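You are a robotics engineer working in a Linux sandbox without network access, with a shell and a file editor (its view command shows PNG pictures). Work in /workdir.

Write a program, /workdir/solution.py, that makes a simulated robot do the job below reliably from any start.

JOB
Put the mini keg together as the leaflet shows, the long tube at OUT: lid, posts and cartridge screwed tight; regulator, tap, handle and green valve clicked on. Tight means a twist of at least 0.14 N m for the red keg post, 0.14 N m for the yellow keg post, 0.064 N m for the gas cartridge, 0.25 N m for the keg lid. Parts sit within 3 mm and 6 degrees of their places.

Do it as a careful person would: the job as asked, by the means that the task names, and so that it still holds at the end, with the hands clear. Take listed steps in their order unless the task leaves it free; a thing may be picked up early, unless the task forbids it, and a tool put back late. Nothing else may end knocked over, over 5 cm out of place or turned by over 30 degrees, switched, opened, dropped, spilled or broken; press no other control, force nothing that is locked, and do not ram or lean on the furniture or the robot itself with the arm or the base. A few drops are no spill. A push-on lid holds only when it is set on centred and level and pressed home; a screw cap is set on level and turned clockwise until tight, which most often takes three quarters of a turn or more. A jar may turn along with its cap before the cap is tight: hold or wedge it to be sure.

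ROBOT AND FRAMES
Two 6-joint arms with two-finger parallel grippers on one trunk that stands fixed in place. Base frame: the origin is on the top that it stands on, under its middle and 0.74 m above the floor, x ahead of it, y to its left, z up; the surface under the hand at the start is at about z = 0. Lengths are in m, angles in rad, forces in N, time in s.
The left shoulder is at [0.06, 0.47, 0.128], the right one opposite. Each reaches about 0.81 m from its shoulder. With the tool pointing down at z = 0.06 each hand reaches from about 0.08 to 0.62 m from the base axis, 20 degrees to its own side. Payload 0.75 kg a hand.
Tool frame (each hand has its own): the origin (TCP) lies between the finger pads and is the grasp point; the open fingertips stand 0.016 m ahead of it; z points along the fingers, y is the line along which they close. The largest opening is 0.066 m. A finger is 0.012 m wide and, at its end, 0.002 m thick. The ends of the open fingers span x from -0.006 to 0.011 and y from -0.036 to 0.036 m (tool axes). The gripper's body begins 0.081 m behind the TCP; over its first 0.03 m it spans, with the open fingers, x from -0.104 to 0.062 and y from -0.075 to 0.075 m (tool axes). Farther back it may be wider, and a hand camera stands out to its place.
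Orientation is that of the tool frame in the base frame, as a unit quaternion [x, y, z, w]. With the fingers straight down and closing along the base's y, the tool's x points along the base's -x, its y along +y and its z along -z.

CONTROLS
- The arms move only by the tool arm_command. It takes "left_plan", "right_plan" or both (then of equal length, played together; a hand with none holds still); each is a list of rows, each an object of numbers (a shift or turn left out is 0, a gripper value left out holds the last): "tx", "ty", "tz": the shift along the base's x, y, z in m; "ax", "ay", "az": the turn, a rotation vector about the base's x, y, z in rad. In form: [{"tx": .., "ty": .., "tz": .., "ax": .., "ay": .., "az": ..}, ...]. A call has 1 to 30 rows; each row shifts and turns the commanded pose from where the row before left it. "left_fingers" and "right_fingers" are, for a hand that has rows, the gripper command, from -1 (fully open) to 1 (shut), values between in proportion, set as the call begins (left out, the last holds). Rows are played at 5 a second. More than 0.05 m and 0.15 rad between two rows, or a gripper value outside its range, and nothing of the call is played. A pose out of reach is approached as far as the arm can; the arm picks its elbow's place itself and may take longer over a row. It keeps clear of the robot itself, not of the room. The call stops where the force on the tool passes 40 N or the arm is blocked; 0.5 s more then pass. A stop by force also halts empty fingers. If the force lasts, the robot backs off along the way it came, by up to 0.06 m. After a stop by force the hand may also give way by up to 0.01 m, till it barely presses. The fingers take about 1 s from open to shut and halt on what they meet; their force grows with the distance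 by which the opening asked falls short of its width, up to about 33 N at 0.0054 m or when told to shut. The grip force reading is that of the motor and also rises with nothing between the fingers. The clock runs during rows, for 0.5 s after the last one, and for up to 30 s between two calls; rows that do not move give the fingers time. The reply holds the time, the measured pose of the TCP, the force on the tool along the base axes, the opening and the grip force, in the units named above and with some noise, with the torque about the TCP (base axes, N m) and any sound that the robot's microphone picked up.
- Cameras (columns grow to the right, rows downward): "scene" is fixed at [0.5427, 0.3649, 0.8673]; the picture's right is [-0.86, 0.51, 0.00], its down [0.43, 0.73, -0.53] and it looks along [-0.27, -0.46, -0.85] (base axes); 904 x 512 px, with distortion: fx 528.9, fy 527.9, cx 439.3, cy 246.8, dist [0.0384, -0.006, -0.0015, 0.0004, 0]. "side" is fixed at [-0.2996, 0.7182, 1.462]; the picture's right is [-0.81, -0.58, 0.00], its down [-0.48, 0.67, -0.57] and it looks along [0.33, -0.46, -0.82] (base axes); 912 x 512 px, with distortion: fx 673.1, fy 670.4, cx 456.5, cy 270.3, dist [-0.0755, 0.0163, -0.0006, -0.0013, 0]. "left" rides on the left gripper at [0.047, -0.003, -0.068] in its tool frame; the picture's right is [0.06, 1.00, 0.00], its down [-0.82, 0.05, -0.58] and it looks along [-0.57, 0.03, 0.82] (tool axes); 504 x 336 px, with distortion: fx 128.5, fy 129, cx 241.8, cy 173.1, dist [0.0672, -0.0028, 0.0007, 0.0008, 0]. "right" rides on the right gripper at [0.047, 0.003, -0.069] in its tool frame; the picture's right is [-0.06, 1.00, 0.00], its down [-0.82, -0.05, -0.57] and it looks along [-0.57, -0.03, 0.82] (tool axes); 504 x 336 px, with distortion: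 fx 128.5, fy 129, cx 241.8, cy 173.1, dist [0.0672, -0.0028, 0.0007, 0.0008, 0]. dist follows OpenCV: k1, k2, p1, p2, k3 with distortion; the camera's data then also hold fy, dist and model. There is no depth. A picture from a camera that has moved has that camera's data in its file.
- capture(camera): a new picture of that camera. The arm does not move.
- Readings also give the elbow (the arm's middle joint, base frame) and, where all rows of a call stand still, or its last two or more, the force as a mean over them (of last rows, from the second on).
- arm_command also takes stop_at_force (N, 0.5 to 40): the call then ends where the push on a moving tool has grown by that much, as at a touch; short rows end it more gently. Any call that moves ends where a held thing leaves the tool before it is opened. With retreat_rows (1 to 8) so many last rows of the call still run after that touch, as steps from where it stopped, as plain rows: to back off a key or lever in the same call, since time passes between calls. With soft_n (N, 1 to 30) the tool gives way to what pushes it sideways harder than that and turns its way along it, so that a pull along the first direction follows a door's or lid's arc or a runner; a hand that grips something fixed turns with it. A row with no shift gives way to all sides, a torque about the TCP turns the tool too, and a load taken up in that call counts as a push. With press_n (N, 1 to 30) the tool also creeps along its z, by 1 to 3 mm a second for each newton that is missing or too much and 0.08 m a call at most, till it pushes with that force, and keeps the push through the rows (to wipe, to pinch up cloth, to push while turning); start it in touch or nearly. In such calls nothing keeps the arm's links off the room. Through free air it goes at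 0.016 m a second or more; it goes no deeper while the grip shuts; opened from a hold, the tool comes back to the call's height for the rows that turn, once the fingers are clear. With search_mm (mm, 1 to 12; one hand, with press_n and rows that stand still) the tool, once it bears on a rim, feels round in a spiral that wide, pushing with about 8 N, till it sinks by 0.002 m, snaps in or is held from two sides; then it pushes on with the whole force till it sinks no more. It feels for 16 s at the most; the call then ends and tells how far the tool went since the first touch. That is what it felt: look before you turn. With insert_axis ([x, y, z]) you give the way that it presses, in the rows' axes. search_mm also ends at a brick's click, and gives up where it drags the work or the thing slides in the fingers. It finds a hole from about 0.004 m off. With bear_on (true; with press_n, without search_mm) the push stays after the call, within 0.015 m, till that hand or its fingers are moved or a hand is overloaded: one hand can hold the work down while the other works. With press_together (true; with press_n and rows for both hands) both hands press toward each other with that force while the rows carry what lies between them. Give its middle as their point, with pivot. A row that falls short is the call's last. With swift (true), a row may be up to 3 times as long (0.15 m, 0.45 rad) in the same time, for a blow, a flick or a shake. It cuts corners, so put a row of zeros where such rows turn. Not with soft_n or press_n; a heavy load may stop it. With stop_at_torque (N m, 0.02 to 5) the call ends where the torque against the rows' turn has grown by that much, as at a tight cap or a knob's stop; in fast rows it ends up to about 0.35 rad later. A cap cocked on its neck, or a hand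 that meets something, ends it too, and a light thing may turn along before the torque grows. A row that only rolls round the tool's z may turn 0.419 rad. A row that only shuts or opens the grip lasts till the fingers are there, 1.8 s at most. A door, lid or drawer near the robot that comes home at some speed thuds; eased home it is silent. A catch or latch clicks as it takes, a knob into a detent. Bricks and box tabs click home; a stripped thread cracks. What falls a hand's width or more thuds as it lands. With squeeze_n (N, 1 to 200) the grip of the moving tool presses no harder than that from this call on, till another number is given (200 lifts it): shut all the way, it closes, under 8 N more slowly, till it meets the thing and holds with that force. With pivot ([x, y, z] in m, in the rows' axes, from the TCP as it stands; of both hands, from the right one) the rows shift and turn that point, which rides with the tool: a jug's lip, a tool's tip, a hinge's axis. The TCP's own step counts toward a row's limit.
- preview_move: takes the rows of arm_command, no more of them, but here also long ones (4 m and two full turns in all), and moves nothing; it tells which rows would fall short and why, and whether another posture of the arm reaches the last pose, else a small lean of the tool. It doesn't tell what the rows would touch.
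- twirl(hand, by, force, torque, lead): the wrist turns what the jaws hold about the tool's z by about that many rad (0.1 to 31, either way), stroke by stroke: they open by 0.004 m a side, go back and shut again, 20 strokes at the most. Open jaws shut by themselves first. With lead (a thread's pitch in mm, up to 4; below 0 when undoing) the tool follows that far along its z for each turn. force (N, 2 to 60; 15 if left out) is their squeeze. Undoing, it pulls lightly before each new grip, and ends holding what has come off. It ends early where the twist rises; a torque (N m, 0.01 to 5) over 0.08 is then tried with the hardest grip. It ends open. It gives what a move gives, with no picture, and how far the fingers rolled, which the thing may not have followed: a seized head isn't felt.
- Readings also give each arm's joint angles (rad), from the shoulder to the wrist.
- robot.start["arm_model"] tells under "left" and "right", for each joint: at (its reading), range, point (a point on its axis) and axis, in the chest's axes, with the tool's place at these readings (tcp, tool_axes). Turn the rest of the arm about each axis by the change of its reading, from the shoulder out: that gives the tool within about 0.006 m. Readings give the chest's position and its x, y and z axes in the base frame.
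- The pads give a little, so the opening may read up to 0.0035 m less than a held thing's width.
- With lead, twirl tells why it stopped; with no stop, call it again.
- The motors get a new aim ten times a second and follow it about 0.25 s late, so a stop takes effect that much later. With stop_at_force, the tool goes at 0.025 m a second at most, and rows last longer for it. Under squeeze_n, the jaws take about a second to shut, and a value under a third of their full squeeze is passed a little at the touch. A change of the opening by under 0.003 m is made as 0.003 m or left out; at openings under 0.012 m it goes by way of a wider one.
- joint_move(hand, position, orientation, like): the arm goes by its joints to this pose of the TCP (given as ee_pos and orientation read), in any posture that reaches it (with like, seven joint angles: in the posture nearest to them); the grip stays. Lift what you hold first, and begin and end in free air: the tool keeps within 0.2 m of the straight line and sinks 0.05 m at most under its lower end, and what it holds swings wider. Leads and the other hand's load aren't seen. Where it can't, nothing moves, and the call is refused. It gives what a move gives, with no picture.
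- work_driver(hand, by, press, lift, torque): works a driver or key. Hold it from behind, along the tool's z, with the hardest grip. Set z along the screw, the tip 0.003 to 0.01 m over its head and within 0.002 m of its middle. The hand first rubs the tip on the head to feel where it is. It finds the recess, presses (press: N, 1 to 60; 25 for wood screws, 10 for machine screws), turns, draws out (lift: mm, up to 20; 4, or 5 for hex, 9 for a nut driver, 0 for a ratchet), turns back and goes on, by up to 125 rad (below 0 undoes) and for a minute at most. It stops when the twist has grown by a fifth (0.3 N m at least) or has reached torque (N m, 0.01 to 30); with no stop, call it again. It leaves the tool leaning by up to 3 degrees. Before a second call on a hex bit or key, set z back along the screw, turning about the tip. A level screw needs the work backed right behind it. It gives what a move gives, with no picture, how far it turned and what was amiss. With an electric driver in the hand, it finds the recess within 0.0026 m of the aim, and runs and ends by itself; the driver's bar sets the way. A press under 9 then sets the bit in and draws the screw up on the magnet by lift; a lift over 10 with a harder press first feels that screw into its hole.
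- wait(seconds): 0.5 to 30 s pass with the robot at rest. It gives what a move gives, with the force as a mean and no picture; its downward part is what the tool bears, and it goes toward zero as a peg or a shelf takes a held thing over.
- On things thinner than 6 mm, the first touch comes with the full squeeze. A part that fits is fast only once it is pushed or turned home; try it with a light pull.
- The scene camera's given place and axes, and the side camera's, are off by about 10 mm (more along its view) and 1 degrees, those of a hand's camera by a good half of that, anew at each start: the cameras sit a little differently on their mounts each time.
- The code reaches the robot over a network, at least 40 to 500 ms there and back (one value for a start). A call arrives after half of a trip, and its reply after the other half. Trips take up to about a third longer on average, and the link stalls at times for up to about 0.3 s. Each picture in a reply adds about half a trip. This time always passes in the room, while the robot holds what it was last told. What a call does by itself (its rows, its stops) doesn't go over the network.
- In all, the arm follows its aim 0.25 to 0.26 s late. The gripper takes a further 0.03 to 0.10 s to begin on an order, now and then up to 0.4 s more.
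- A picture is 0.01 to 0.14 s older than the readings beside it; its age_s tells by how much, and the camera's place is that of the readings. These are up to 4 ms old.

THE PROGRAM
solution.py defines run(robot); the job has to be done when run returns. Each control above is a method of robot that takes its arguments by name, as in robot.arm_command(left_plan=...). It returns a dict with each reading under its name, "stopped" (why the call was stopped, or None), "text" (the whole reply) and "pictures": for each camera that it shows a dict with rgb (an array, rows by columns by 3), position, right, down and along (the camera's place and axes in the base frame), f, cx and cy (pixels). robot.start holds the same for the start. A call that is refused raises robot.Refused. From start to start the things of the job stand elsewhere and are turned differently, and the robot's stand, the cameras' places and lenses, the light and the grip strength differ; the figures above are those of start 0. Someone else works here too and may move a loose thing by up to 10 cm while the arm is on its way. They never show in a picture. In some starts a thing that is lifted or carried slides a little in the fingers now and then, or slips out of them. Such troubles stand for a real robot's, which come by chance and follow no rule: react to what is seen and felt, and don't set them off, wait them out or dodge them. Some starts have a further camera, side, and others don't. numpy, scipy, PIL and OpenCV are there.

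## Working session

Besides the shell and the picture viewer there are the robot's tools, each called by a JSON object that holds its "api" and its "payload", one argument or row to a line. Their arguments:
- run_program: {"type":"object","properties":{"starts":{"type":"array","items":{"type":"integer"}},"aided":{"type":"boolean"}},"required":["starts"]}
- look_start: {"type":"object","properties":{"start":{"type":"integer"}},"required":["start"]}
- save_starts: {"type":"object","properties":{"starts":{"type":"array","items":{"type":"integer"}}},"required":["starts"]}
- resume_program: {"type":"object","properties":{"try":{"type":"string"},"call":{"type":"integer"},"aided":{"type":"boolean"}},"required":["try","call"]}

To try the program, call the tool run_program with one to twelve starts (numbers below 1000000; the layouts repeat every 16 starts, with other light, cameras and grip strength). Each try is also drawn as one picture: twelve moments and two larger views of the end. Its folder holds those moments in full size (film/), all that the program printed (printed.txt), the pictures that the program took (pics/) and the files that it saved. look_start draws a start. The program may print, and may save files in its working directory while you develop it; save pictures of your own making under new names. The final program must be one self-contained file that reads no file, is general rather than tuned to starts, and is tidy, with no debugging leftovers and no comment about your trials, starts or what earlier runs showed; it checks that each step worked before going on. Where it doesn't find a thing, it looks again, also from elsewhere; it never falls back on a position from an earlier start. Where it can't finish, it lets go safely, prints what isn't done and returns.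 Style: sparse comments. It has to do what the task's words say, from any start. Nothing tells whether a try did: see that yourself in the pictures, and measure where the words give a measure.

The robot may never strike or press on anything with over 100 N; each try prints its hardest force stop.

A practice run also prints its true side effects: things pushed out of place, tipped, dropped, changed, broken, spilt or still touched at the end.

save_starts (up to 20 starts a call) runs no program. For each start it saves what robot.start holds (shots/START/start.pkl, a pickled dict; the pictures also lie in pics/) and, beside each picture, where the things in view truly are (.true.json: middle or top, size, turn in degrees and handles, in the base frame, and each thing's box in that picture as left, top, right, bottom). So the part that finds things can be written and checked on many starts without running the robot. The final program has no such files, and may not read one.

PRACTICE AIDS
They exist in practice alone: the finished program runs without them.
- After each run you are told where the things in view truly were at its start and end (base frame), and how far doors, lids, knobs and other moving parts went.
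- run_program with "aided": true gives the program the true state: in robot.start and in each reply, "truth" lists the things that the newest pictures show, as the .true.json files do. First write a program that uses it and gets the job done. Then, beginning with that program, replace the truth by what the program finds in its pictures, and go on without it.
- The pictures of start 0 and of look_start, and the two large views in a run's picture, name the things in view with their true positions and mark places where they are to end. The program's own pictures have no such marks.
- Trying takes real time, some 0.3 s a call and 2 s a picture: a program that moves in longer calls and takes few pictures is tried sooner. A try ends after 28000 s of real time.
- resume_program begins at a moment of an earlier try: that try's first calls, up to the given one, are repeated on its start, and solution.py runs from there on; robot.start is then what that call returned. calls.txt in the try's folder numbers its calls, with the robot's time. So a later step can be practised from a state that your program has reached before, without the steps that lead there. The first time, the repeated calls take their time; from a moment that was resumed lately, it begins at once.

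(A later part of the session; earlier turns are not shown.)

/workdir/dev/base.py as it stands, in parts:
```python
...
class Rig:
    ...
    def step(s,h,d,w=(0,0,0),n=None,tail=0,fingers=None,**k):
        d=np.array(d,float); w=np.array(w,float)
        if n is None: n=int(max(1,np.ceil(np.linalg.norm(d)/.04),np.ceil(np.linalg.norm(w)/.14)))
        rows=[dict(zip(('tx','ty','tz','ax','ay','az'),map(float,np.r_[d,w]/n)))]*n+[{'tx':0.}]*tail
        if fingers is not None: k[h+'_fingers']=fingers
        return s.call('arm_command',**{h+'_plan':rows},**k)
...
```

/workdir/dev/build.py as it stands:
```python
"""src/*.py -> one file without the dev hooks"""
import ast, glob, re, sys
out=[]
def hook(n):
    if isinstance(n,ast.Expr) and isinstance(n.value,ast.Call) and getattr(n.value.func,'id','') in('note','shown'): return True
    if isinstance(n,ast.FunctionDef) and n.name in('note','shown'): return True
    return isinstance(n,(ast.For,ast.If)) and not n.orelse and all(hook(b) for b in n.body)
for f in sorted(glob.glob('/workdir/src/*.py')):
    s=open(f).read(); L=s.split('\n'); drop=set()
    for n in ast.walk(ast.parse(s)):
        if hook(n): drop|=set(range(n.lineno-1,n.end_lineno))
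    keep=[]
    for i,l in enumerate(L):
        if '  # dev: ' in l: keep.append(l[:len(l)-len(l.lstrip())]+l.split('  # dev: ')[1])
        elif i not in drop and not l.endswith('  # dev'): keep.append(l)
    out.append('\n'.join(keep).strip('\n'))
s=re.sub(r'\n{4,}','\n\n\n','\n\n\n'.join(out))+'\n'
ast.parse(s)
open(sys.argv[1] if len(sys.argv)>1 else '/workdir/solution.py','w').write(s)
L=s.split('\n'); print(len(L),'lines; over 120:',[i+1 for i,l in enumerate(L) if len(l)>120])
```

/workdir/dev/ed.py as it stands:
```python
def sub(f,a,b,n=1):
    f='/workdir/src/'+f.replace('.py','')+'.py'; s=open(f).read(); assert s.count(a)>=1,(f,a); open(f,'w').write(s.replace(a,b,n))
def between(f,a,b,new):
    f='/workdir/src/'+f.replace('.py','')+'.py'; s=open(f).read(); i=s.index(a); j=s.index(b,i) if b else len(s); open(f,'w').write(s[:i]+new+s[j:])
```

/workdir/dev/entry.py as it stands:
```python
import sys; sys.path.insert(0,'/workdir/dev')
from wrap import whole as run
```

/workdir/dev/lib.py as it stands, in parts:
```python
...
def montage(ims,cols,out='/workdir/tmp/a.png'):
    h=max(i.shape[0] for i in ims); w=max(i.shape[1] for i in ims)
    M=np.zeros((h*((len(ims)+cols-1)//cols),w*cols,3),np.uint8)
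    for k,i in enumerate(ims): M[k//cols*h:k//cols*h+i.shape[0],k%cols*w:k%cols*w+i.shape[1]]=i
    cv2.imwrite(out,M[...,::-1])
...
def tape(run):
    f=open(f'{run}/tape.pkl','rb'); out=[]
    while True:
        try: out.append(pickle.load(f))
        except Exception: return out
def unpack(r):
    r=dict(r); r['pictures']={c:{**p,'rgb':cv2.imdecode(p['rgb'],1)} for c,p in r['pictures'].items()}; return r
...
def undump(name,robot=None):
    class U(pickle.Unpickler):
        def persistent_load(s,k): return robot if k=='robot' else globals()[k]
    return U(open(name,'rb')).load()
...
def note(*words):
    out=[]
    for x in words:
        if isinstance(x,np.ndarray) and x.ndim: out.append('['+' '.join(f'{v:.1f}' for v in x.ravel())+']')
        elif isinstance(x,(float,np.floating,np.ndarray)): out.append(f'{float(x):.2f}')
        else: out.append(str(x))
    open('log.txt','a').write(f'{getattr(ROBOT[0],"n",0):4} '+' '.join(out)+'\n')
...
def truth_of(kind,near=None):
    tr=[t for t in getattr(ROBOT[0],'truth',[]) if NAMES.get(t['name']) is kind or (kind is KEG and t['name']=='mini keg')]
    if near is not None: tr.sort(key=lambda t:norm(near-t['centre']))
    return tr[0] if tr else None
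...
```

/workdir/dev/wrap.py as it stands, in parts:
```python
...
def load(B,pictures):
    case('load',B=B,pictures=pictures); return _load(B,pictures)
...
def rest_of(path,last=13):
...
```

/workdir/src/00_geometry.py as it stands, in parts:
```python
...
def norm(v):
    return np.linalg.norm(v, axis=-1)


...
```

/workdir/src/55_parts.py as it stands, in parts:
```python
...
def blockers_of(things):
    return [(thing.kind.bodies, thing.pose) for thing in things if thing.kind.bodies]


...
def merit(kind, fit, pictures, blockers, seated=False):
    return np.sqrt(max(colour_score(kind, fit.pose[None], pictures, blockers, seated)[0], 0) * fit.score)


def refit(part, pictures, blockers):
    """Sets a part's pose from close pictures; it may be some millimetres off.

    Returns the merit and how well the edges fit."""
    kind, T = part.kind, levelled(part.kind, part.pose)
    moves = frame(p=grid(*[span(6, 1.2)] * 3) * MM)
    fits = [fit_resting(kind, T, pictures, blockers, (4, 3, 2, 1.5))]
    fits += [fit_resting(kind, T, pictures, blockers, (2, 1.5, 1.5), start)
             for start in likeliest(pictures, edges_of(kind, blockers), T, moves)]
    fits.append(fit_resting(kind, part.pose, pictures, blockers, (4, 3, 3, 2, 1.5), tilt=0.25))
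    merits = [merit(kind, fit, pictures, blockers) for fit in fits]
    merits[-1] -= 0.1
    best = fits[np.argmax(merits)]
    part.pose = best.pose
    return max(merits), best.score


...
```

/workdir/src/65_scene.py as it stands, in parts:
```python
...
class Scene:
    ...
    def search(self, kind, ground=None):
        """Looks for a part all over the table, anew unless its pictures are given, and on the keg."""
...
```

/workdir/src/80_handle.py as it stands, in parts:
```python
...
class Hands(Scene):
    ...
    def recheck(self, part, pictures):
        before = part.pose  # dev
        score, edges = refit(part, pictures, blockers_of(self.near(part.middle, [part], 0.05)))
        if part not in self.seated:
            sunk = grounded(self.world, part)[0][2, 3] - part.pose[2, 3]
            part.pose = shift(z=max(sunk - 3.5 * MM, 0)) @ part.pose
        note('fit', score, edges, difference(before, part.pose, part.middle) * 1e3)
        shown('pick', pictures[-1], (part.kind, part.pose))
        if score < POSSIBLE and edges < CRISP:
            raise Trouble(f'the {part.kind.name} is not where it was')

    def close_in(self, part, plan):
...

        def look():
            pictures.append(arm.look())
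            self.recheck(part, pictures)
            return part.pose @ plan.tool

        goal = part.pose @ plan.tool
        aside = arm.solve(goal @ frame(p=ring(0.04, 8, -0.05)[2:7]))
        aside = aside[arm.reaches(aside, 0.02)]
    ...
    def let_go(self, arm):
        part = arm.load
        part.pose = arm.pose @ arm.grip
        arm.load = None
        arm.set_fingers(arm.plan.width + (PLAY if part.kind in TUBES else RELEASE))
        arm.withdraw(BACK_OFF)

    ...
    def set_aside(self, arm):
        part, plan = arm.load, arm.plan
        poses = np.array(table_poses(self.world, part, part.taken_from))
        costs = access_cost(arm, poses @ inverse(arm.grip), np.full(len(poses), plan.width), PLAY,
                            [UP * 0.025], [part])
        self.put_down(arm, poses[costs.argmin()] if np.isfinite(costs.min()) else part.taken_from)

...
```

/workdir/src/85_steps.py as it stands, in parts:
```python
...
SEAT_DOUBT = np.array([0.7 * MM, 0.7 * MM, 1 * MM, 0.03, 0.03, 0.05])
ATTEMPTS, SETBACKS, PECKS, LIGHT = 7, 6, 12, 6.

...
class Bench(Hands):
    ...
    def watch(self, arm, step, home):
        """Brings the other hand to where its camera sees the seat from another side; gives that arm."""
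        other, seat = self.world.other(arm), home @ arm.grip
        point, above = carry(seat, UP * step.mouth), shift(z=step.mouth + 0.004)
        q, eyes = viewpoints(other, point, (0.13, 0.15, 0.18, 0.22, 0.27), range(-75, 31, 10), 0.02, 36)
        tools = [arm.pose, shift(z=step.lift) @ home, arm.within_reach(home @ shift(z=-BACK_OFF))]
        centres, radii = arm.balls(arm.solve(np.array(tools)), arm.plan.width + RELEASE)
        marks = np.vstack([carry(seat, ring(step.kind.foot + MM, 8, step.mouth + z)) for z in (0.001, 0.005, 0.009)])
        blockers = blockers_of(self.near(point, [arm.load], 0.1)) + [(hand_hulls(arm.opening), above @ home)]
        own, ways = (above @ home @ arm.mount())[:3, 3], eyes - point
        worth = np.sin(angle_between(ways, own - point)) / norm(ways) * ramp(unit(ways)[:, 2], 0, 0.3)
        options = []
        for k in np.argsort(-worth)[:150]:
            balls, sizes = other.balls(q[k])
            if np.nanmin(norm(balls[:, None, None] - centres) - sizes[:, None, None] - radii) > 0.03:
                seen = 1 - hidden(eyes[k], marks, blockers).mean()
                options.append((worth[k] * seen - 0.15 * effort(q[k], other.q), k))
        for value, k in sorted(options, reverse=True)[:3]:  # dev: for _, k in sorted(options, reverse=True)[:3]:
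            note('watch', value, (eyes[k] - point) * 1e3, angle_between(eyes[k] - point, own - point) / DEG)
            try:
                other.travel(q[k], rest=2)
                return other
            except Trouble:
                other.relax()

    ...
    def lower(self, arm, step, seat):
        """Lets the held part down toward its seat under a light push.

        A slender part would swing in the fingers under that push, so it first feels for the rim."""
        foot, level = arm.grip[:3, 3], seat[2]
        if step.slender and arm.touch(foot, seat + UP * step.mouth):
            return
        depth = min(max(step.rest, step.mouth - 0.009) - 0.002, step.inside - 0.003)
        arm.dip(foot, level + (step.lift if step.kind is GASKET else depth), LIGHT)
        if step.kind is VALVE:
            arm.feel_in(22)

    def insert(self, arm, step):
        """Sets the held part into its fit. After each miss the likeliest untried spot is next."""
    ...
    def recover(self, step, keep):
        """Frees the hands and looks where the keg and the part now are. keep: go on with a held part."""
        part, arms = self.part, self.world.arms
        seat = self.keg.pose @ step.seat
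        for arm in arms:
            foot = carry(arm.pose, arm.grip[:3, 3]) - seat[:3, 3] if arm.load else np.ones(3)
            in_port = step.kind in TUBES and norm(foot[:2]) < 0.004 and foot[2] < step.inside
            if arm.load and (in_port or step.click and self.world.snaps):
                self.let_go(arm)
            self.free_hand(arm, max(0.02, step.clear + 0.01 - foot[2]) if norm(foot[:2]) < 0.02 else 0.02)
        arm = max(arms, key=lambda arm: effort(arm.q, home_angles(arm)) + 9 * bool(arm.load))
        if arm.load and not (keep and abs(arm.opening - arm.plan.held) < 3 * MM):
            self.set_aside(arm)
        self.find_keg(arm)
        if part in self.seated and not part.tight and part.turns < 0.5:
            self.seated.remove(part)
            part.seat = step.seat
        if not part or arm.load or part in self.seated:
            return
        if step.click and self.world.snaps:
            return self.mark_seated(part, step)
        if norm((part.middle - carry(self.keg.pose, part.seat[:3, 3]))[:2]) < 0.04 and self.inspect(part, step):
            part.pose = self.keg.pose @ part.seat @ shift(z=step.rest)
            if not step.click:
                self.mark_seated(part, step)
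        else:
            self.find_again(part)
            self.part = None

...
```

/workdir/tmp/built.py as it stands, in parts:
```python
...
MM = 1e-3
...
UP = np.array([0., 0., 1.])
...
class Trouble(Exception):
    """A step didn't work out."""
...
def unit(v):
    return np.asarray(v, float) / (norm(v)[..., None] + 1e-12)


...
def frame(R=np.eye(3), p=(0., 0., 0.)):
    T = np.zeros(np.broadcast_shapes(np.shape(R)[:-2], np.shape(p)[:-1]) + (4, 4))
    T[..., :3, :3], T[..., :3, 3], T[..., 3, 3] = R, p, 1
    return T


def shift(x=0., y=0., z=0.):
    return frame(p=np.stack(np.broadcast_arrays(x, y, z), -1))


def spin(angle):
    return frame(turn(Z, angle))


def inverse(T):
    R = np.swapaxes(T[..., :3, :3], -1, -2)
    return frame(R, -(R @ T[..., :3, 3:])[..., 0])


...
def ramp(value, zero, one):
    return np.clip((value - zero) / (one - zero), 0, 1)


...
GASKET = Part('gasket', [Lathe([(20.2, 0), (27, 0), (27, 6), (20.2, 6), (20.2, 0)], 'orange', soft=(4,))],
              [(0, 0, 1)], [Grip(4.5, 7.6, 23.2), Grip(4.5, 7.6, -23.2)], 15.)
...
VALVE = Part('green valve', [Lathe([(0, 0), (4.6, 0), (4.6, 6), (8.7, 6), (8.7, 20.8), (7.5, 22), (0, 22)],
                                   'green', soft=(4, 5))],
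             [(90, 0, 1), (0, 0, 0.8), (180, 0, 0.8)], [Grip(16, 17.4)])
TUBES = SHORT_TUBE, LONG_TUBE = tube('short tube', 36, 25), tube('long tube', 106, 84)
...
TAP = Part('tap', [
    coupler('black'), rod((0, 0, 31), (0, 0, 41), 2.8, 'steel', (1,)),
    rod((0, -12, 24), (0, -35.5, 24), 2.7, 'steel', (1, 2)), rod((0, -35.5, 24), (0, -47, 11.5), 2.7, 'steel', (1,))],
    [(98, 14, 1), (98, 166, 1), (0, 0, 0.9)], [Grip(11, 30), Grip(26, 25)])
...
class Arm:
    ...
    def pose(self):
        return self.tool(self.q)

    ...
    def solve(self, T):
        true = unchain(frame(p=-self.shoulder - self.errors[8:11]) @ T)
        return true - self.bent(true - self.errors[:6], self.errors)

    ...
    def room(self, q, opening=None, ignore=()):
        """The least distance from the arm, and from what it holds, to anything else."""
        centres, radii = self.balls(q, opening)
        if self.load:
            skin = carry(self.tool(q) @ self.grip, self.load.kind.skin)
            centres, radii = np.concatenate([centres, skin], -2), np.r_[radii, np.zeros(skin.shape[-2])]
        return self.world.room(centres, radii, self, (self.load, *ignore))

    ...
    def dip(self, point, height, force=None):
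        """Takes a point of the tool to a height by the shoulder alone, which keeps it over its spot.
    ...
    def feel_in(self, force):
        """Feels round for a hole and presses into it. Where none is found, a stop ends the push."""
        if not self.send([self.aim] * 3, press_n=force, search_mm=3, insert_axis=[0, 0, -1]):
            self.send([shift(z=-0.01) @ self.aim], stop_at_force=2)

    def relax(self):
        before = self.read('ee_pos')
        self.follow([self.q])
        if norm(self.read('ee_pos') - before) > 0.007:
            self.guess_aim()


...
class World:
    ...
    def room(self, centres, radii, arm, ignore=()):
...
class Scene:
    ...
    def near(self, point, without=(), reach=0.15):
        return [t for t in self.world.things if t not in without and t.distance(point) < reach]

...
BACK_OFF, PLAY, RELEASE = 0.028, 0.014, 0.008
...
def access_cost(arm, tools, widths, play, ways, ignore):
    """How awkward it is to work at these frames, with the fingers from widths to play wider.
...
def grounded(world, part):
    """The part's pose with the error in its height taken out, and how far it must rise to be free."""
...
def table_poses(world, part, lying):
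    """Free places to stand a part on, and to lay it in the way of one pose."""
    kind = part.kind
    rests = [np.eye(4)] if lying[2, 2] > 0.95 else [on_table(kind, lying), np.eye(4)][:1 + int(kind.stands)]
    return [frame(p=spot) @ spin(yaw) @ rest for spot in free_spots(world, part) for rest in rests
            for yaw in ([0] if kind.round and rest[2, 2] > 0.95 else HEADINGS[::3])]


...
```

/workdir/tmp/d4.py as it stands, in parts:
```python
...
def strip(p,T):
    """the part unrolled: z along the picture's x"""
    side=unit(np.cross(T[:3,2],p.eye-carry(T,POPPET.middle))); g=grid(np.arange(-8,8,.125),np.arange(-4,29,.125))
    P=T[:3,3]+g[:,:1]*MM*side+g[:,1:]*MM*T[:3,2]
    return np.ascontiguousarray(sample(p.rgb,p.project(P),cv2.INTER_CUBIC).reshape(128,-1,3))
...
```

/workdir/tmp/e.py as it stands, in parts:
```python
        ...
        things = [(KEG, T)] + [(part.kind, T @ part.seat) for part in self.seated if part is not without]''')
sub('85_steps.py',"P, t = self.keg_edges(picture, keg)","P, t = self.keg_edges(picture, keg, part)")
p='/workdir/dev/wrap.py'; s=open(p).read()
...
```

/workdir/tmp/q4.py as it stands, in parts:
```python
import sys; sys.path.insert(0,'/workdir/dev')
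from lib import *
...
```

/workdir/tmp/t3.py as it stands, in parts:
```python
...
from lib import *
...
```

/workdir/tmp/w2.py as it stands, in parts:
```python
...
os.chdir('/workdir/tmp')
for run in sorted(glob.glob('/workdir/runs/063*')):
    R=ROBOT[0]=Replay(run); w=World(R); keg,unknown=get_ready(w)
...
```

View /workdir/tmp/a.png

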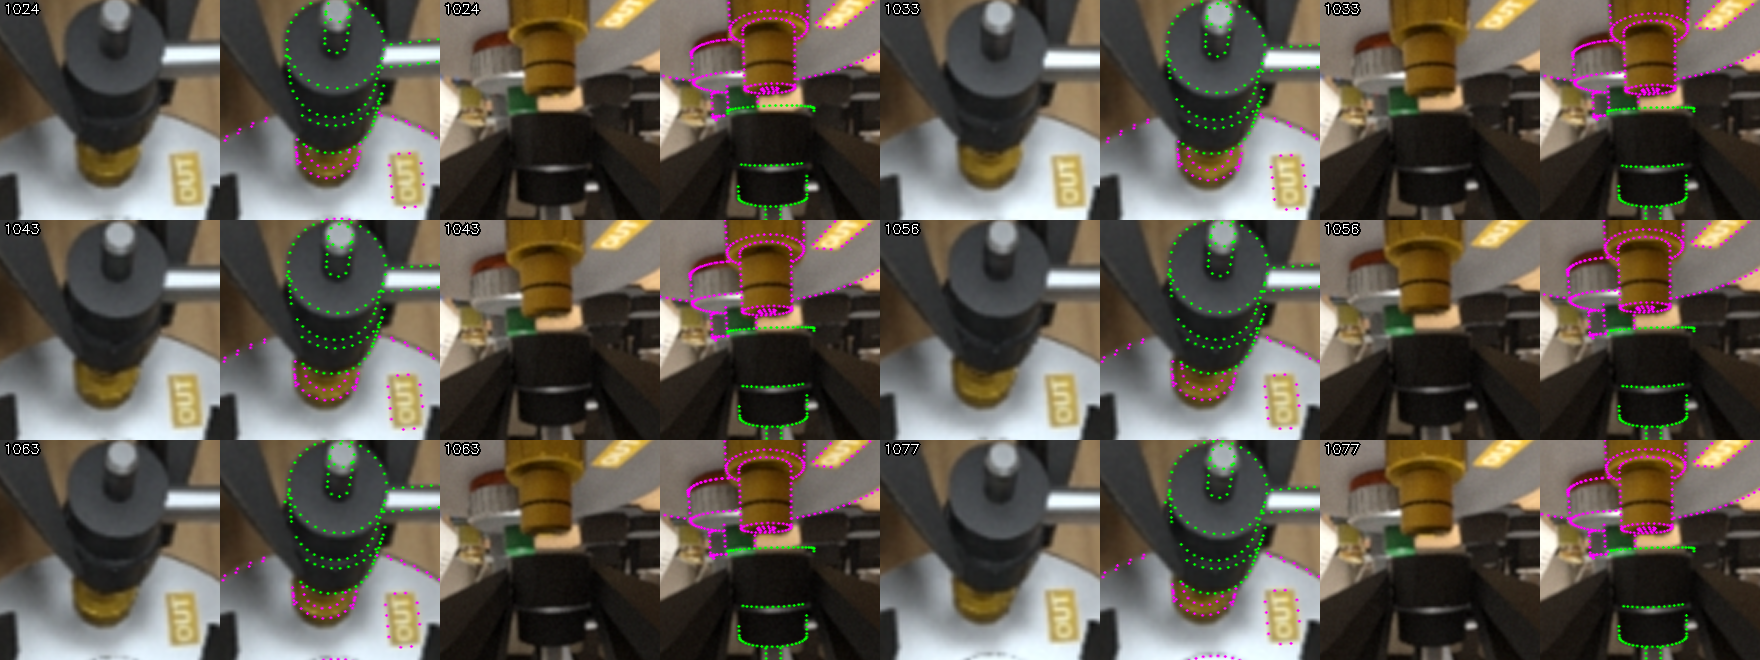

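```bash
cd /workdir; cat > tmp/q7.py <<'E'
import re,glob,collections
D=collections.defaultdict(list)
for f in sorted(glob.glob('runs/06[0-4]_*/log.txt')):
    kind=''; seq=[]
    for l in list(open(f))+['0 SAVED']:
        if '====' in l or 'SAVED' in l:
            if any(s[0]=='-' for s in seq): D[kind].append(f[6:8]+f[14:-8]+':'+','.join(seq))
            seq=[]
            if '====' in l: kind=re.search(r'==== (.*) (left|right)',l)[1]
        if ' try ' in l:
            m=re.search(r'to \[(\S+) (\S+) (\S+)\] mouth (\S+)',l); seq.append('+' if l.strip().endswith('True') else f'-({float(m[3])-float(m[4]):.1f})')
for k,v in D.items(): print(k,' '.join(v).replace('-(','').replace(')',''))
E
python tmp/q7.py
```

```text
long tube 6073:1.8,+ 6283:-0.1,0.6,0.6,+ 6284:-8.4,-8.1,-0.3,+ 6285:0.1,-0.9,-0.4,-0.1,0.0,-0.8,0.6,2.2,0.1,0.5,-0.3,-0.8 6285:1.1,+ 6388:0.8,+ 64101:1.4,0.2,-1.8,-2.0,0.5,1.6,1.7,0.9,1.7,3.3,-2.6,0.1 64101:-1.8,-1.0,-1.5,-1.8,-1.4,-1.3,-1.7,-1.4,-0.9,1.5,-0.5,-2.0 64101:-1.0,-1.4,1.8,-1.0,-0.8,-1.1,-1.4,-1.9,-1.3,-1.9,-1.8,+ 6497:-1.8,+ 6498:0.9,+ 6499:1.3,1.7,2.0,0.2,0.5,1.1,0.2,0.5,1.9,+
yellow post 6073:1.2,1.8,+ 6387:-0.7,0.1,-0.6,-0.2,+ 6391:3.5,+ 64101:2.4,+ 64108:2.0,+ 6495:0.3,+
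cartridge 6280:-1.3,-1.7,+ 6283:-0.5,+ 6389:0.4,+ 6496:-0.3,+ 6498:-1.5,+ 6499:-2.4,+
poppet 6281:1.2,+ 6283:-2.7,+ 6283:0.9,+ 6285:-0.6,+ 6494:-0.3,+ 6499:1.7,+
red post 6281:0.1,+ 6387:0.4,+ 6389:2.6,1.1,0.7,+ 6390:1.0,+ 6391:1.4,+ 64101:1.0,+ 6497:0.7,+
regulator 6281:-0.4,0.5,+ 6389:-0.4,+ 6390:-2.9,+ 6497:-0.8,+ 6499:0.7,+
handle 6281:-0.3,1.6,+ 6284:-0.9,+ 6388:0.0,+ 6393:-0.6,0.1,-0.4,0.0,0.5,0.2,0.2,0.1,0.2,0.0,0.5,0.5 6393:-0.8,-1.5,-0.7,-1.9,+ 64101:-0.7,+ 6495:0.1,+ 6497:1.5,-1.1,1.0,+
tap 6284:-1.3,+ 6387:1.6,-0.9,0.2,0.6,0.3,-0.1,2.2,1.1,-0.7,0.0,0.3,0.4 6388:0.2,+ 6391:-0.7,+ 64108:-3.6,0.5,-1.0,0.1,+ 6498:-2.0,-2.7,-2.7,-2.7,-2.2,-1.4,-1.9,-2.5,-2.8,+
lid 6387:-0.3,+
short tube 6390:0.1,-1.4,0.2,-6.2,-8.3,-7.6,-0.9,+ 64101:0.6,+ 6497:0.9,0.9,0.2,1.1,+
```

```bash
cd /workdir; cat > dev/kegmoves.py <<'E'
import sys; sys.path.insert(0,'/workdir/dev')
from lib import *
for run in sorted(glob.glob('/workdir/runs/'+sys.argv[1]+'*')):
    f=open(run+'/tape.pkl','rb'); last=None; n=-1; out=[]
    L=[(int(l.split()[0]),l.split('====')[1].split(' cost')[0]) for l in open(run+'/log.txt') if '====' in l]
    while True:
        try: c,k,r=pickle.load(f); n+=1
        except Exception: break
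        t=next((t for t in r.get('truth') or [] if t['name']=='mini keg'),None)
        if t and c in('capture','start'):
            if last and (norm(np.subtract(t['centre'],last[1]['centre']))>0.003 or abs(t['yaw']-last[1]['yaw'])>2.5):
                out.append(f"{last[0]}-{n}{([x[1] for x in L if x[0]<=n] or [''])[-1]} {(np.subtract(t['centre'],last[1]['centre'])[:2]*1e3).round().astype(int).tolist()} {t['yaw']-last[1]['yaw']:.0f}deg")
            last=n,t
    if out: print(run[14:],'; '.join(out))
E
python dev/kegmoves.py 06
```

```text
063_start90 1319-1331 cartridge left [1, -3] -2deg; 1343-1355 cartridge left [1, -3] -2deg
064_start101 500-512 long tube left [-5, -3] 3deg
064_start98 332-334 green valve right [3, 5] -2deg; 334-341 green valve right [14, 18] -5deg
```

```bash
cd /workdir; awk '$1>=328 && $1<=350' runs/064_start98/log.txt | cut -c1-170; python tmp/t3.py 064_start98 0 330 342 right | cut -c1-190; ls runs/064_start98/pics | sed -n 1,3p; python - <<'E'
import sys; sys.path.insert(0,'/workdir/dev')
from lib import *
T=tape('runs/064_start98'); ims=[]
for n in (332,334,341):
    r=unpack(T[n][2]); ims+=[p['rgb'] for p in r['pictures'].values()]; print([(t['name'],t['centre']) for t in r['truth'] if t['name'] in('relief valve','mini keg','valve block')])
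montage(ims,3)
E
```

```text
 330 keg 0.51 350 [-0.9 0.6 0.1 6.0 -11.1 -5.7]
 330 TRUTH lid [0.0 0.0 125.0] yaw -58.00 tilt 0 keg [327.0 -52.0 63.0] -87.00 0 
 330 SAVED 2 t 635.10
 330 ==== green valve right cost 4.06 lean 52.50 depth 13.50 at [0.0 0.0 16.0] yaw 75.00
 332 fit 0.36 0.28 [2.0 9.6 0.4 0.0 0.0 190.5]
 334 fit 0.55 0.41 [2.4 4.8 0.8 0.0 0.0 223.2]
 335 SHORT [-13.5 0.9 2.2] 13.00
 335 TROUBLE something holds the hand up
 341 keg 0.53 299 [17.8 19.7 0.4 6.9 -12.3 -114.2]
 348 look green valve [174.5 -45.7 11.8] 0.73 0.58 [178.5 -40.7 11.4] -0.00 err [4, 0, 2] tilt 90
 348 ==== green valve right cost 2.00 lean 60.00 depth 13.50 at [0.0 0.0 16.0] yaw 90.00
 350 fit 0.68 0.65 [-0.1 -0.8 -1.4 -97.6 -70.5 38.4]
330 capture 0 [0. 0. 0. 0. 0. 0.] pos [0.] q [0 0 0 0 0 0] F None None
331 arm_command 27 [ -184.   -29.  -164.   -83.  1668. -2302.] pos [ 137.7 -113.5   59.7] q [ 1.162 -0.045  2.412  1.096  0.408  1.677] F [2.2, 3.6, -1.5] None
332 capture 0 [0. 0. 0. 0. 0. 0.] pos [0.] q [0 0 0 0 0 0] F None None
333 arm_command 8 [ 49.  33. -18.   1.  -7. 195.] pos [175.7 -82.2  46.5] q [1.028 0.159 2.197 1.051 0.623 1.428] F [-14.0, -19.0, 11.4] None
334 capture 0 [0. 0. 0. 0. 0. 0.] pos [0.] q [0 0 0 0 0 0] F None None
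335 arm_command 7 [  4.  17. -13.   4.  -6. 223.] pos [174.  -63.1  33.6] q [1.018 0.291 2.054 0.993 0.775 1.304] F [-13.6, -14.1, 10.3] None
336 arm_command 2 [-14.   1.   5.   7.   5.  25.] pos [174.  -63.2  33.8] q [1.018 0.291 2.054 0.991 0.775 1.307] F [0.8, 0.4, 0.0] None
337 arm_command 1 [ 0. -0.  0.  0.  0.  0.] pos [174.  -63.2  33.8] q [1.018 0.291 2.054 0.991 0.775 1.306] F [0.1, 0.2, -0.8] None
338 arm_command 7 [ 10. -16.  25.   3.  -3.   1.] pos [182.2 -76.2  56.3] q [0.979 0.225 2.058 0.927 0.838 1.351] F [1.9, 3.9, -2.2] None
339 arm_command 0 [0. 0. 0. 0. 0. 0.] pos [182.3 -76.4  56.4] q [0.977 0.223 2.059 0.927 0.838 1.351] F [0.9, 3.8, -2.0] None
340 arm_command 18 [ 156.  -29.  148. -216.  -99. -386.] pos [ 337.7 -107.   206.9] q [0.717 0.136 1.567 0.513 1.199 2.033] F [-3.1, -3.0, -1.2] None
341 capture 0 [0. 0. 0. 0. 0. 0.] pos [0.] q [0 0 0 0 0 0] F None None
342 joint_move 0 [0. 0. 0. 0. 0. 0.] pos [ 338.  -106.9  207.1] q [0.717 0.136 1.566 0.513 1.197 2.033] F [1.7, 0.3, 0.1] None
000_left.json
000_left.png
000_right.json
[('mini keg', [0.327, -0.052, 0.063]), ('relief valve', [0.172, -0.047, 0.009]), ('valve block', [0.428, -0.2, 0.008])]
[('mini keg', [0.33, -0.047, 0.063]), ('relief valve', [0.172, -0.047, 0.009]), ('valve block', [0.428, -0.2, 0.008])]
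[('mini keg', [0.344, -0.029, 0.063]), ('relief valve', [0.175, -0.041, 0.009]), ('valve block', [0.428, -0.2, 0.008])]
```

View /workdir/tmp/a.png

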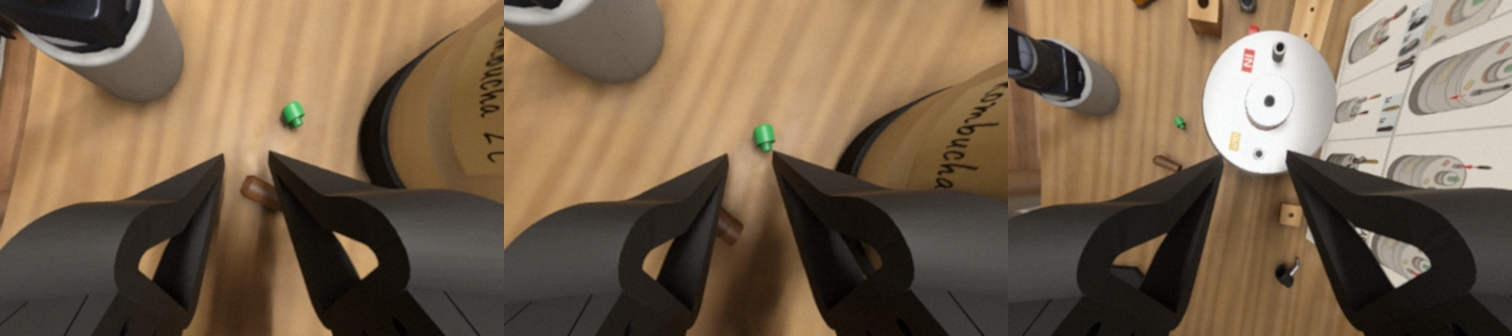

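```bash
cd /workdir; grep -h -B4 -A1 "TROUBLE the lid is not where" runs/06[2-4]*/log.txt | cut -c1-120; grep -h TROUBLE runs/06[2-4]*/log.txt | sed 's/^ *[0-9]* //' | cut -c1-70 | sort | uniq -c | sort -rn
```

```text
 252 stroke right 1.43 300.00 0.00
 255 fit 0.21 0.64 [-0.6 0.4 -0.3 -0.0 -0.1 0.1]
 257 fit 0.24 0.51 [0.1 -0.1 0.6 -0.2 -0.0 -0.0]
 259 fit 0.24 0.45 [0.1 -0.2 0.7 -0.3 -0.3 -1.3]
 259 TROUBLE the lid is not where it was
 265 keg 0.52 260 [-0.0 0.1 -0.5 -10.5 -1.2 1.0]
--
 257 sits lid 0.63 0.13 2 [-0.1 0.2 0.8 -21.4 14.0 0.3]
 257 TRUTH lid [-0.1 -1.0 129.0] yaw -11.00 tilt 0 keg [298.0 -81.0 63.0] -86.00 0 
 257 stroke right 1.50 285.00 0.00
 260 fit 0.03 0.32 [0.6 0.3 0.3 -0.0 0.0 -0.0]
 260 TROUBLE the lid is not where it was
 264 keg 0.49 260 [0.4 0.4 -0.3 -7.3 5.7 -9.8]
     11 TROUBLE something holds the hand up
      8 TROUBLE the long tube is not in its seat
      4 TROUBLE the short tube is not in its seat
      4 TROUBLE the poppet was not found
      3 TROUBLE the long tube does not go in
      2 TROUBLE the lid is not where it was
      2 TROUBLE no way to take the poppet
      1 TROUBLE the tap does not go in
      1 TROUBLE the poppet is not in its seat
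      1 TROUBLE the keg is not where it was
      1 TROUBLE the handle does not go in
      1 TROUBLE the fingers missed the yellow post
      1 TROUBLE the fingers missed the poppet
      1 TROUBLE stopped in row 6 (right hand): the held thing left the tool; t
      1 TROUBLE stopped in row 11 (right hand): the held thing left the tool; 
      1 TROUBLE stopped in row 1 (right hand): the force on the tool passed it
```

```bash
cd /workdir; grep -B3 "TROUBLE something holds\|TROUBLE the keg is not\|missed the yellow" runs/06[2-4]*/log.txt | sed 's/runs.//; s/.log.txt//' | cut -c1-150 | grep -v TROUBLE.some
```

```text
062_start80- 329 fit 0.74 0.59 [-0.1 0.8 -0.5 -0.1 0.1 -18.3]
062_start80- 331 fit 0.75 0.61 [-0.2 0.2 -0.3 0.1 -0.1 5.2]
062_start80- 334 SHORT [3.6 -3.0 13.9] 13.00
--
062_start85-1240 SHORT [5.0 -1.0 3.6] 13.00
062_start85-1243 shut 29.50 30.00 32.90
062_start85-1244 SHORT [13.3 -0.6 6.0] 13.00
062_start85-1246 SHORT [13.6 -0.6 5.7] 13.00
062_start85-1248 SHORT [14.4 -0.8 6.1] 13.00
062_start85-1250 SHORT [14.8 -0.8 5.8] 13.00
062_start85-1252 SHORT [15.0 -0.6 6.2] 13.00
062_start85-1254 SHORT [14.0 -0.8 8.2] 13.00
062_start85-1256 SHORT [12.8 -1.1 10.5] 13.00
--
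063_start90- 371 HEARD snap
063_start90- 371 press 33 [3.0 -4.0 34.7]
063_start90- 375 SHORT [0.4 -1.8 14.4] 13.00
--
064_start101- 502 sink 30.17 [-0.4 0.0 -31.3] [2.1 -6.0 0.5]
064_start101- 503 sink 45.25 [-0.6 0.3 -43.0] [-1.9 3.9 4.8]
064_start101- 504 SHORT [-1.6 -2.1 15.5] 13.00
--
064_start97- 925 fit 0.60 0.54 [-0.1 -0.3 0.7 0.3 0.4 3.4]
064_start97- 927 fit 0.60 0.53 [-0.1 0.2 -0.2 0.2 0.3 -3.2]
064_start97- 932 shut 22.70 17.40 32.20
064_start97: 932 TROUBLE the fingers missed the yellow post
--
064_start98- 332 fit 0.36 0.28 [2.0 9.6 0.4 0.0 0.0 190.5]
064_start98- 334 fit 0.55 0.41 [2.4 4.8 0.8 0.0 0.0 223.2]
064_start98- 335 SHORT [-13.5 0.9 2.2] 13.00
--
064_start98-1322 load 2 0.43 [-0.0 0.0 0.0 0.2 -14.5 -0.2] slid 0.43 [-0.0 -0.0 0.1 -0.0 -19.0 0.1] 22.10
064_start98-1325 keg 0.41 332 [1.5 -1.8 -0.2 -12.2 24.6 4.5]
064_start98-1325 keg 0.15 200 [24.0 4.2 2.1 -0.1 -6.0 297.4]
064_start98:1325 TROUBLE the keg is not where it was
```

```bash
cd /workdir; python - <<'E'
import sys; sys.path.insert(0,'dev')
from ed import *
sub('85_steps.py',"""ramp(unit(ways)[:, 2], 0, 0.3)
""","""ramp(unit(ways)[:, 2], 0, 0.3)
        if step.kind in SEEN_SIDE_ON:
            worth *= 0.3 + np.abs(unit(ways * [1, 1, 0]) @ home[:3, 1])
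""")
sub('85_steps.py',"""ATTEMPTS, SETBACKS""","""# These show little but their sides, so only a view across the hand tells how far out they are held.
SEEN_SIDE_ON = (LONG_TUBE, TAP)
ATTEMPTS, SETBACKS""")
sub('85_steps.py',"""        arm.dip(foot, level + (step.lift if step.kind is GASKET else depth), LIGHT)
        if step.kind is VALVE:
            arm.feel_in(22)
""","""        height = arm.dip(foot, level + (step.lift if step.kind is GASKET else depth), LIGHT) - level
        if step.kind is VALVE:
            arm.feel_in(22)
        elif step.click and step.inside < height < step.mouth - 1.8 * MM:
            note('firmer', height * 1e3)
            arm.dip(foot, level + depth, FIRM)
""")
sub('85_steps.py',"ATTEMPTS, SETBACKS, PECKS, LIGHT = 7, 6, 12, 6.","ATTEMPTS, SETBACKS, PECKS = 8, 6, 12\nLIGHT, FIRM = 6., 15.")
sub('85_steps.py',"""            in_port = step.kind in TUBES and norm(foot[:2]) < 0.004 and foot[2] < step.inside
            if arm.load and (in_port or step.click and self.world.snaps):
                self.let_go(arm)
""","""            deep = step.inside - foot[2]
            in_port = step.kind in TUBES and deep > 0 and norm(foot[:2]) < min(0.004 + 0.2 * deep, 0.012)
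            if arm.load and (in_port or step.click and self.world.snaps):
                arm.relax()
                self.let_go(arm)
""")
sub('80_handle.py',"""        def look():
            pictures.append(arm.look())
            self.recheck(part, pictures)
            return part.pose @ plan.tool

        goal = part.pose @ plan.tool
""","""        def room():
            goal = (part.pose if part in self.seated else grounded(self.world, part)[0]) @ plan.tool
            return arm.room(arm.solve(goal @ shift(z=[0, -BACK_OFF])), plan.opening, [part]).min()

        def look():
            pictures.append(arm.look())
            self.recheck(part, pictures)
            note('room', room() * 1e3, least * 1e3)
            if room() < least:
                raise Trouble(f'the {part.kind.name} has moved out of this grasp')
            return part.pose @ plan.tool

        goal, least = part.pose @ plan.tool, min(room(), 0) - 2.5 * MM
""")
sub('80_handle.py',"""        score, edges = refit(part, pictures, blockers_of(self.near(part.middle, [part], 0.05)))
""","""        score, edges = refit(part, pictures, blockers_of(self.near(part.middle, [part], 0.05)), part in self.seated)
""")
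sub('55_parts.py',"def refit(part, pictures, blockers):","def refit(part, pictures, blockers, seated=False):")
sub('55_parts.py',"    merits = [merit(kind, fit, pictures, blockers) for fit in fits]","    merits = [merit(kind, fit, pictures, blockers, seated) for fit in fits]")
sub('80_handle.py',"""        poses = np.array(table_poses(self.world, part, part.taken_from))
        costs = access_cost(arm, poses @ inverse(arm.grip), np.full(len(poses), plan.width), PLAY,
                            [UP * 0.025], [part])
""","""        rests, topples = [part.taken_from], part.kind is LONG_TUBE
        if topples:
            rests += [LONG_TUBE.rests[1] @ spin(roll) @ frame(plan.axes.T) for roll in (0, np.pi)]
        poses = np.array([pose for rest in rests for pose in table_poses(self.world, part, rest)])
        costs = 8. * topples * (poses[:, 2, 2] > 0.95) + access_cost(
            arm, poses @ inverse(arm.grip), np.full(len(poses), plan.width), PLAY, [UP * 0.025], [part])
""")
E
cat > tmp/q8.py <<'E'
import sys; sys.path.insert(0,'/workdir/dev')
from lib import *
import lib
for run,n in(('064_start101',500),('064_start95',440),('064_start97',600),('064_start98',480)):
    f=[f for f in sorted(glob.glob(f'runs/{run}/cases/*_load.pkl')) if int(os.path.basename(f)[:4])<=n][-1]
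    S=undump(f); B=S['B']; arm=S['pictures'][-1].arm
    B.put_down=lambda arm,pose:print(run,arm.load.kind.name,(pose[:3,3]*1e3).round(),pose[2,2].round(2),(pose@inverse(arm.grip))[2,:3].round(2))
    B.set_aside(arm)
E
python tmp/q8.py; python dev/build.py tmp/built.py; grep -n "" runs/064_start94/calls.txt | sed -n 533,538p | cut -c1-120
```

```text
064_start101 long tube [207. 267.   4.] 0.03 [ 0.68 -0.   -0.74]
064_start95 long tube [140. 170.   0.] 1.0 [-0.69 -0.   -0.72]
064_start97 long tube [ 410. -420.    0.] 1.0 [ 0.79  0.   -0.61]
064_start98 long tube [409. 236.   6.] 1.0 [-0.62 -0.   -0.78]
2593 lines; over 120: []
533:533 1080.4 s arm_command
534:534 1080.7 s capture
535:535 1081.2 s capture
536:536 1085.3 s arm_command
537:537 1085.7 s capture
538:538 1089.8 s arm_command
```

```bash
cd /workdir; python - <<'E'
import sys; sys.path.insert(0,'dev')
from ed import *
sub('80_handle.py',"""        costs = 8. * topples * (poses[:, 2, 2] > 0.95) + access_cost(
            arm, poses @ inverse(arm.grip), np.full(len(poses), plan.width), PLAY, [UP * 0.025], [part])
""","""        tools = shift(z=3 * MM) @ poses @ inverse(arm.grip)
        costs = (access_cost(arm, tools, np.full(len(poses), plan.width), PLAY, [UP * 0.025], [part])
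                 + 8 * topples * (poses[:, 2, 2] > 0.95))
""")
E
python tmp/q8.py; cat > solution.py <<'E'
import sys; sys.path.insert(0,'/workdir/dev')
from wrap import rest_of
run=rest_of('064_start94/state6.pkl',8)
E
```

```text
064_start101 long tube [207. 267.   4.] 0.03 [ 0.68 -0.   -0.74]
064_start95 long tube [333. 230.   4.] 0.03 [ 0.7  -0.   -0.71]
064_start97 long tube [ 373. -457.    4.] 0.03 [-0.58  0.01 -0.81]
064_start98 long tube [409. 236.   6.] 1.0 [-0.62 -0.   -0.78]
```

{"api": "resume_program", "payload": {
  "try": "064_start94",
  "call": 535,
  "aided": true
}}

```text
start 94: the program ran to its end; ended at 1582 s after 271 calls; force stops 0; side effects: none; picture: runs/065_start94/film.png
truly, at the start (base frame, m): mini keg middle [0.359, -0.065, 0.063], turned -94.0 degrees; short dip tube middle [0.385, 0.188, 0.018], turned 47.0 degrees; long dip tube middle [0.418, 0.199, 0.057], turned -82.0 degrees; poppet valve middle [0.301, 0.254, 0.013], turned -11.0 degrees; poppet valve middle [0.482, -0.076, 0.013], turned -92.0 degrees; lid gasket middle [0.387, -0.244, 0.003], turned 150.0 degrees; keg lid middle [0.417, -0.41, 0.007], turned -178.0 degrees; relief valve middle [0.221, -0.036, 0.009], turned 94.0 degrees; red keg post middle [0.297, 0.07, 0.013], turned 15.0 degrees; yellow keg post middle [0.197, -0.254, 0.013], turned -88.0 degrees; gas regulator middle [0.166, -0.016, 0.014], turned -99.0 degrees; tap coupler middle [0.227, -0.395, 0.01], turned 11.0 degrees; tap handle middle [0.225, -0.163, 0.011], turned 84.0 degrees; gas cartridge middle [0.308, 0.135, 0.009], turned -114.0 degrees; cartridge block middle [0.268, 0.15, 0.015], turned -90.0 degrees; valve block middle [0.478, -0.2, 0.008], turned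 -90.0 degrees
truly, at the end (base frame, m): mini keg middle [0.359, -0.063, 0.063], turned -95.0 degrees; short dip tube middle [0.364, -0.005, 0.108], turned 124.0 degrees; long dip tube middle [0.354, -0.121, 0.073], turned -38.0 degrees; poppet valve middle [0.364, -0.006, 0.132], turned 104.0 degrees; poppet valve middle [0.355, -0.121, 0.132], turned -125.0 degrees; lid gasket middle [0.359, -0.064, 0.115], turned 49.0 degrees; keg lid middle [0.359, -0.063, 0.125], turned -159.0 degrees; relief valve middle [0.359, -0.063, 0.136], turned 69.0 degrees; red keg post middle [0.364, -0.006, 0.129], turned 73.0 degrees; yellow keg post middle [0.197, -0.254, 0.013], turned -88.0 degrees; gas regulator middle [0.166, -0.016, 0.014], turned -99.0 degrees; tap coupler middle [0.227, -0.395, 0.01], turned 11.0 degrees; tap handle middle [0.225, -0.163, 0.011], turned 84.0 degrees; gas cartridge middle [0.308, 0.135, 0.009], turned -114.0 degrees; white plug middle [0.359, 0.481, 0.006], turned -180.0 degrees; white lead middle [0.379, 0.384, 0.003]
```

```bash
cd /workdir; python dev/brief.py 065 | cut -c1-600; grep "look\|room" runs/065_start94/log.txt | cut -c1-140 | head -20; cp dev/entry.py solution.py; python dev/build.py tmp/built.py; python dev/unused.py tmp/built.py | grep -v default
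```

```text
065_start94  SEARCH(poppet) popp r2.4 +1.4 s0.26 #628| s0.38 red l3.3 +6.0 s0.42 T22,49@3.08 #802|
 580 look poppet [482.6 -77.9 13.1] 0.69 0.66 [483.4 -77.7 15.1] 1.00 err [1, -2, 2] tilt 0
 582 room 8.54 -2.50
 584 room 8.51 -2.50
 586 room 8.54 -2.50
 639 room 3.32 -2.50
 641 room 3.32 -2.50
 643 room 3.31 -2.50
 679 room 10.62 -2.50
 681 room 10.60 -2.50
2594 lines; over 120: []
global run
attrs set()
local outline {'eye'}
local hit {'eye'}
```

```bash
cd /workdir && ls && cat solution.py | head -20 && wc -l src/*.py && ls dev tmp | head -80
```

```text
dev
pics
runs
shots
solution.py
src
start0
tmp
import sys; sys.path.insert(0,'/workdir/dev')
from wrap import whole as run
   118 src/00_geometry.py
   305 src/10_vision.py
   127 src/20_hand.py
   171 src/30_kinds.py
   413 src/40_arm.py
   130 src/50_find.py
   254 src/55_parts.py
   137 src/60_survey.py
   170 src/65_scene.py
   202 src/70_plan.py
   158 src/80_handle.py
   403 src/85_steps.py
    38 src/90_run.py
  2626 total
dev:
__pycache__
at.py
base.py
brief.py
build.py
calls.py
cases.py
drops.py
ed.py
entry.py
exp1.py
final.py
joints.py
kegmoves.py
kin.py
lathe.py
lib.py
log.sh
raw.py
shape.py
sheet.py
smoke.py
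unused.py
vis.py
wrap.py

tmp:
a.png
a.py
b.png
b.py
built.py
built_049.py
c.py
c1.pkl
c1.py
c2.py
c3.py
c4.py
c5.py
c6.py
c7.py
cases
close.pkl
d.py
d0.py
d1.py
d2.py
d3.py
d4.py
d5.py
d6.py
e.py
e1.py
e2.py
e3.py
e4.py
e5.py
e6.py
f.py
f1.py
f2.py
f3.py
f4.py
fing.py
g1.py
g2.py
h0.py
h1.py
h2.pkl
h2.py
h3.py
h4.py
held
j.py
j2.py
j3.py
j4.py
j5.py
```

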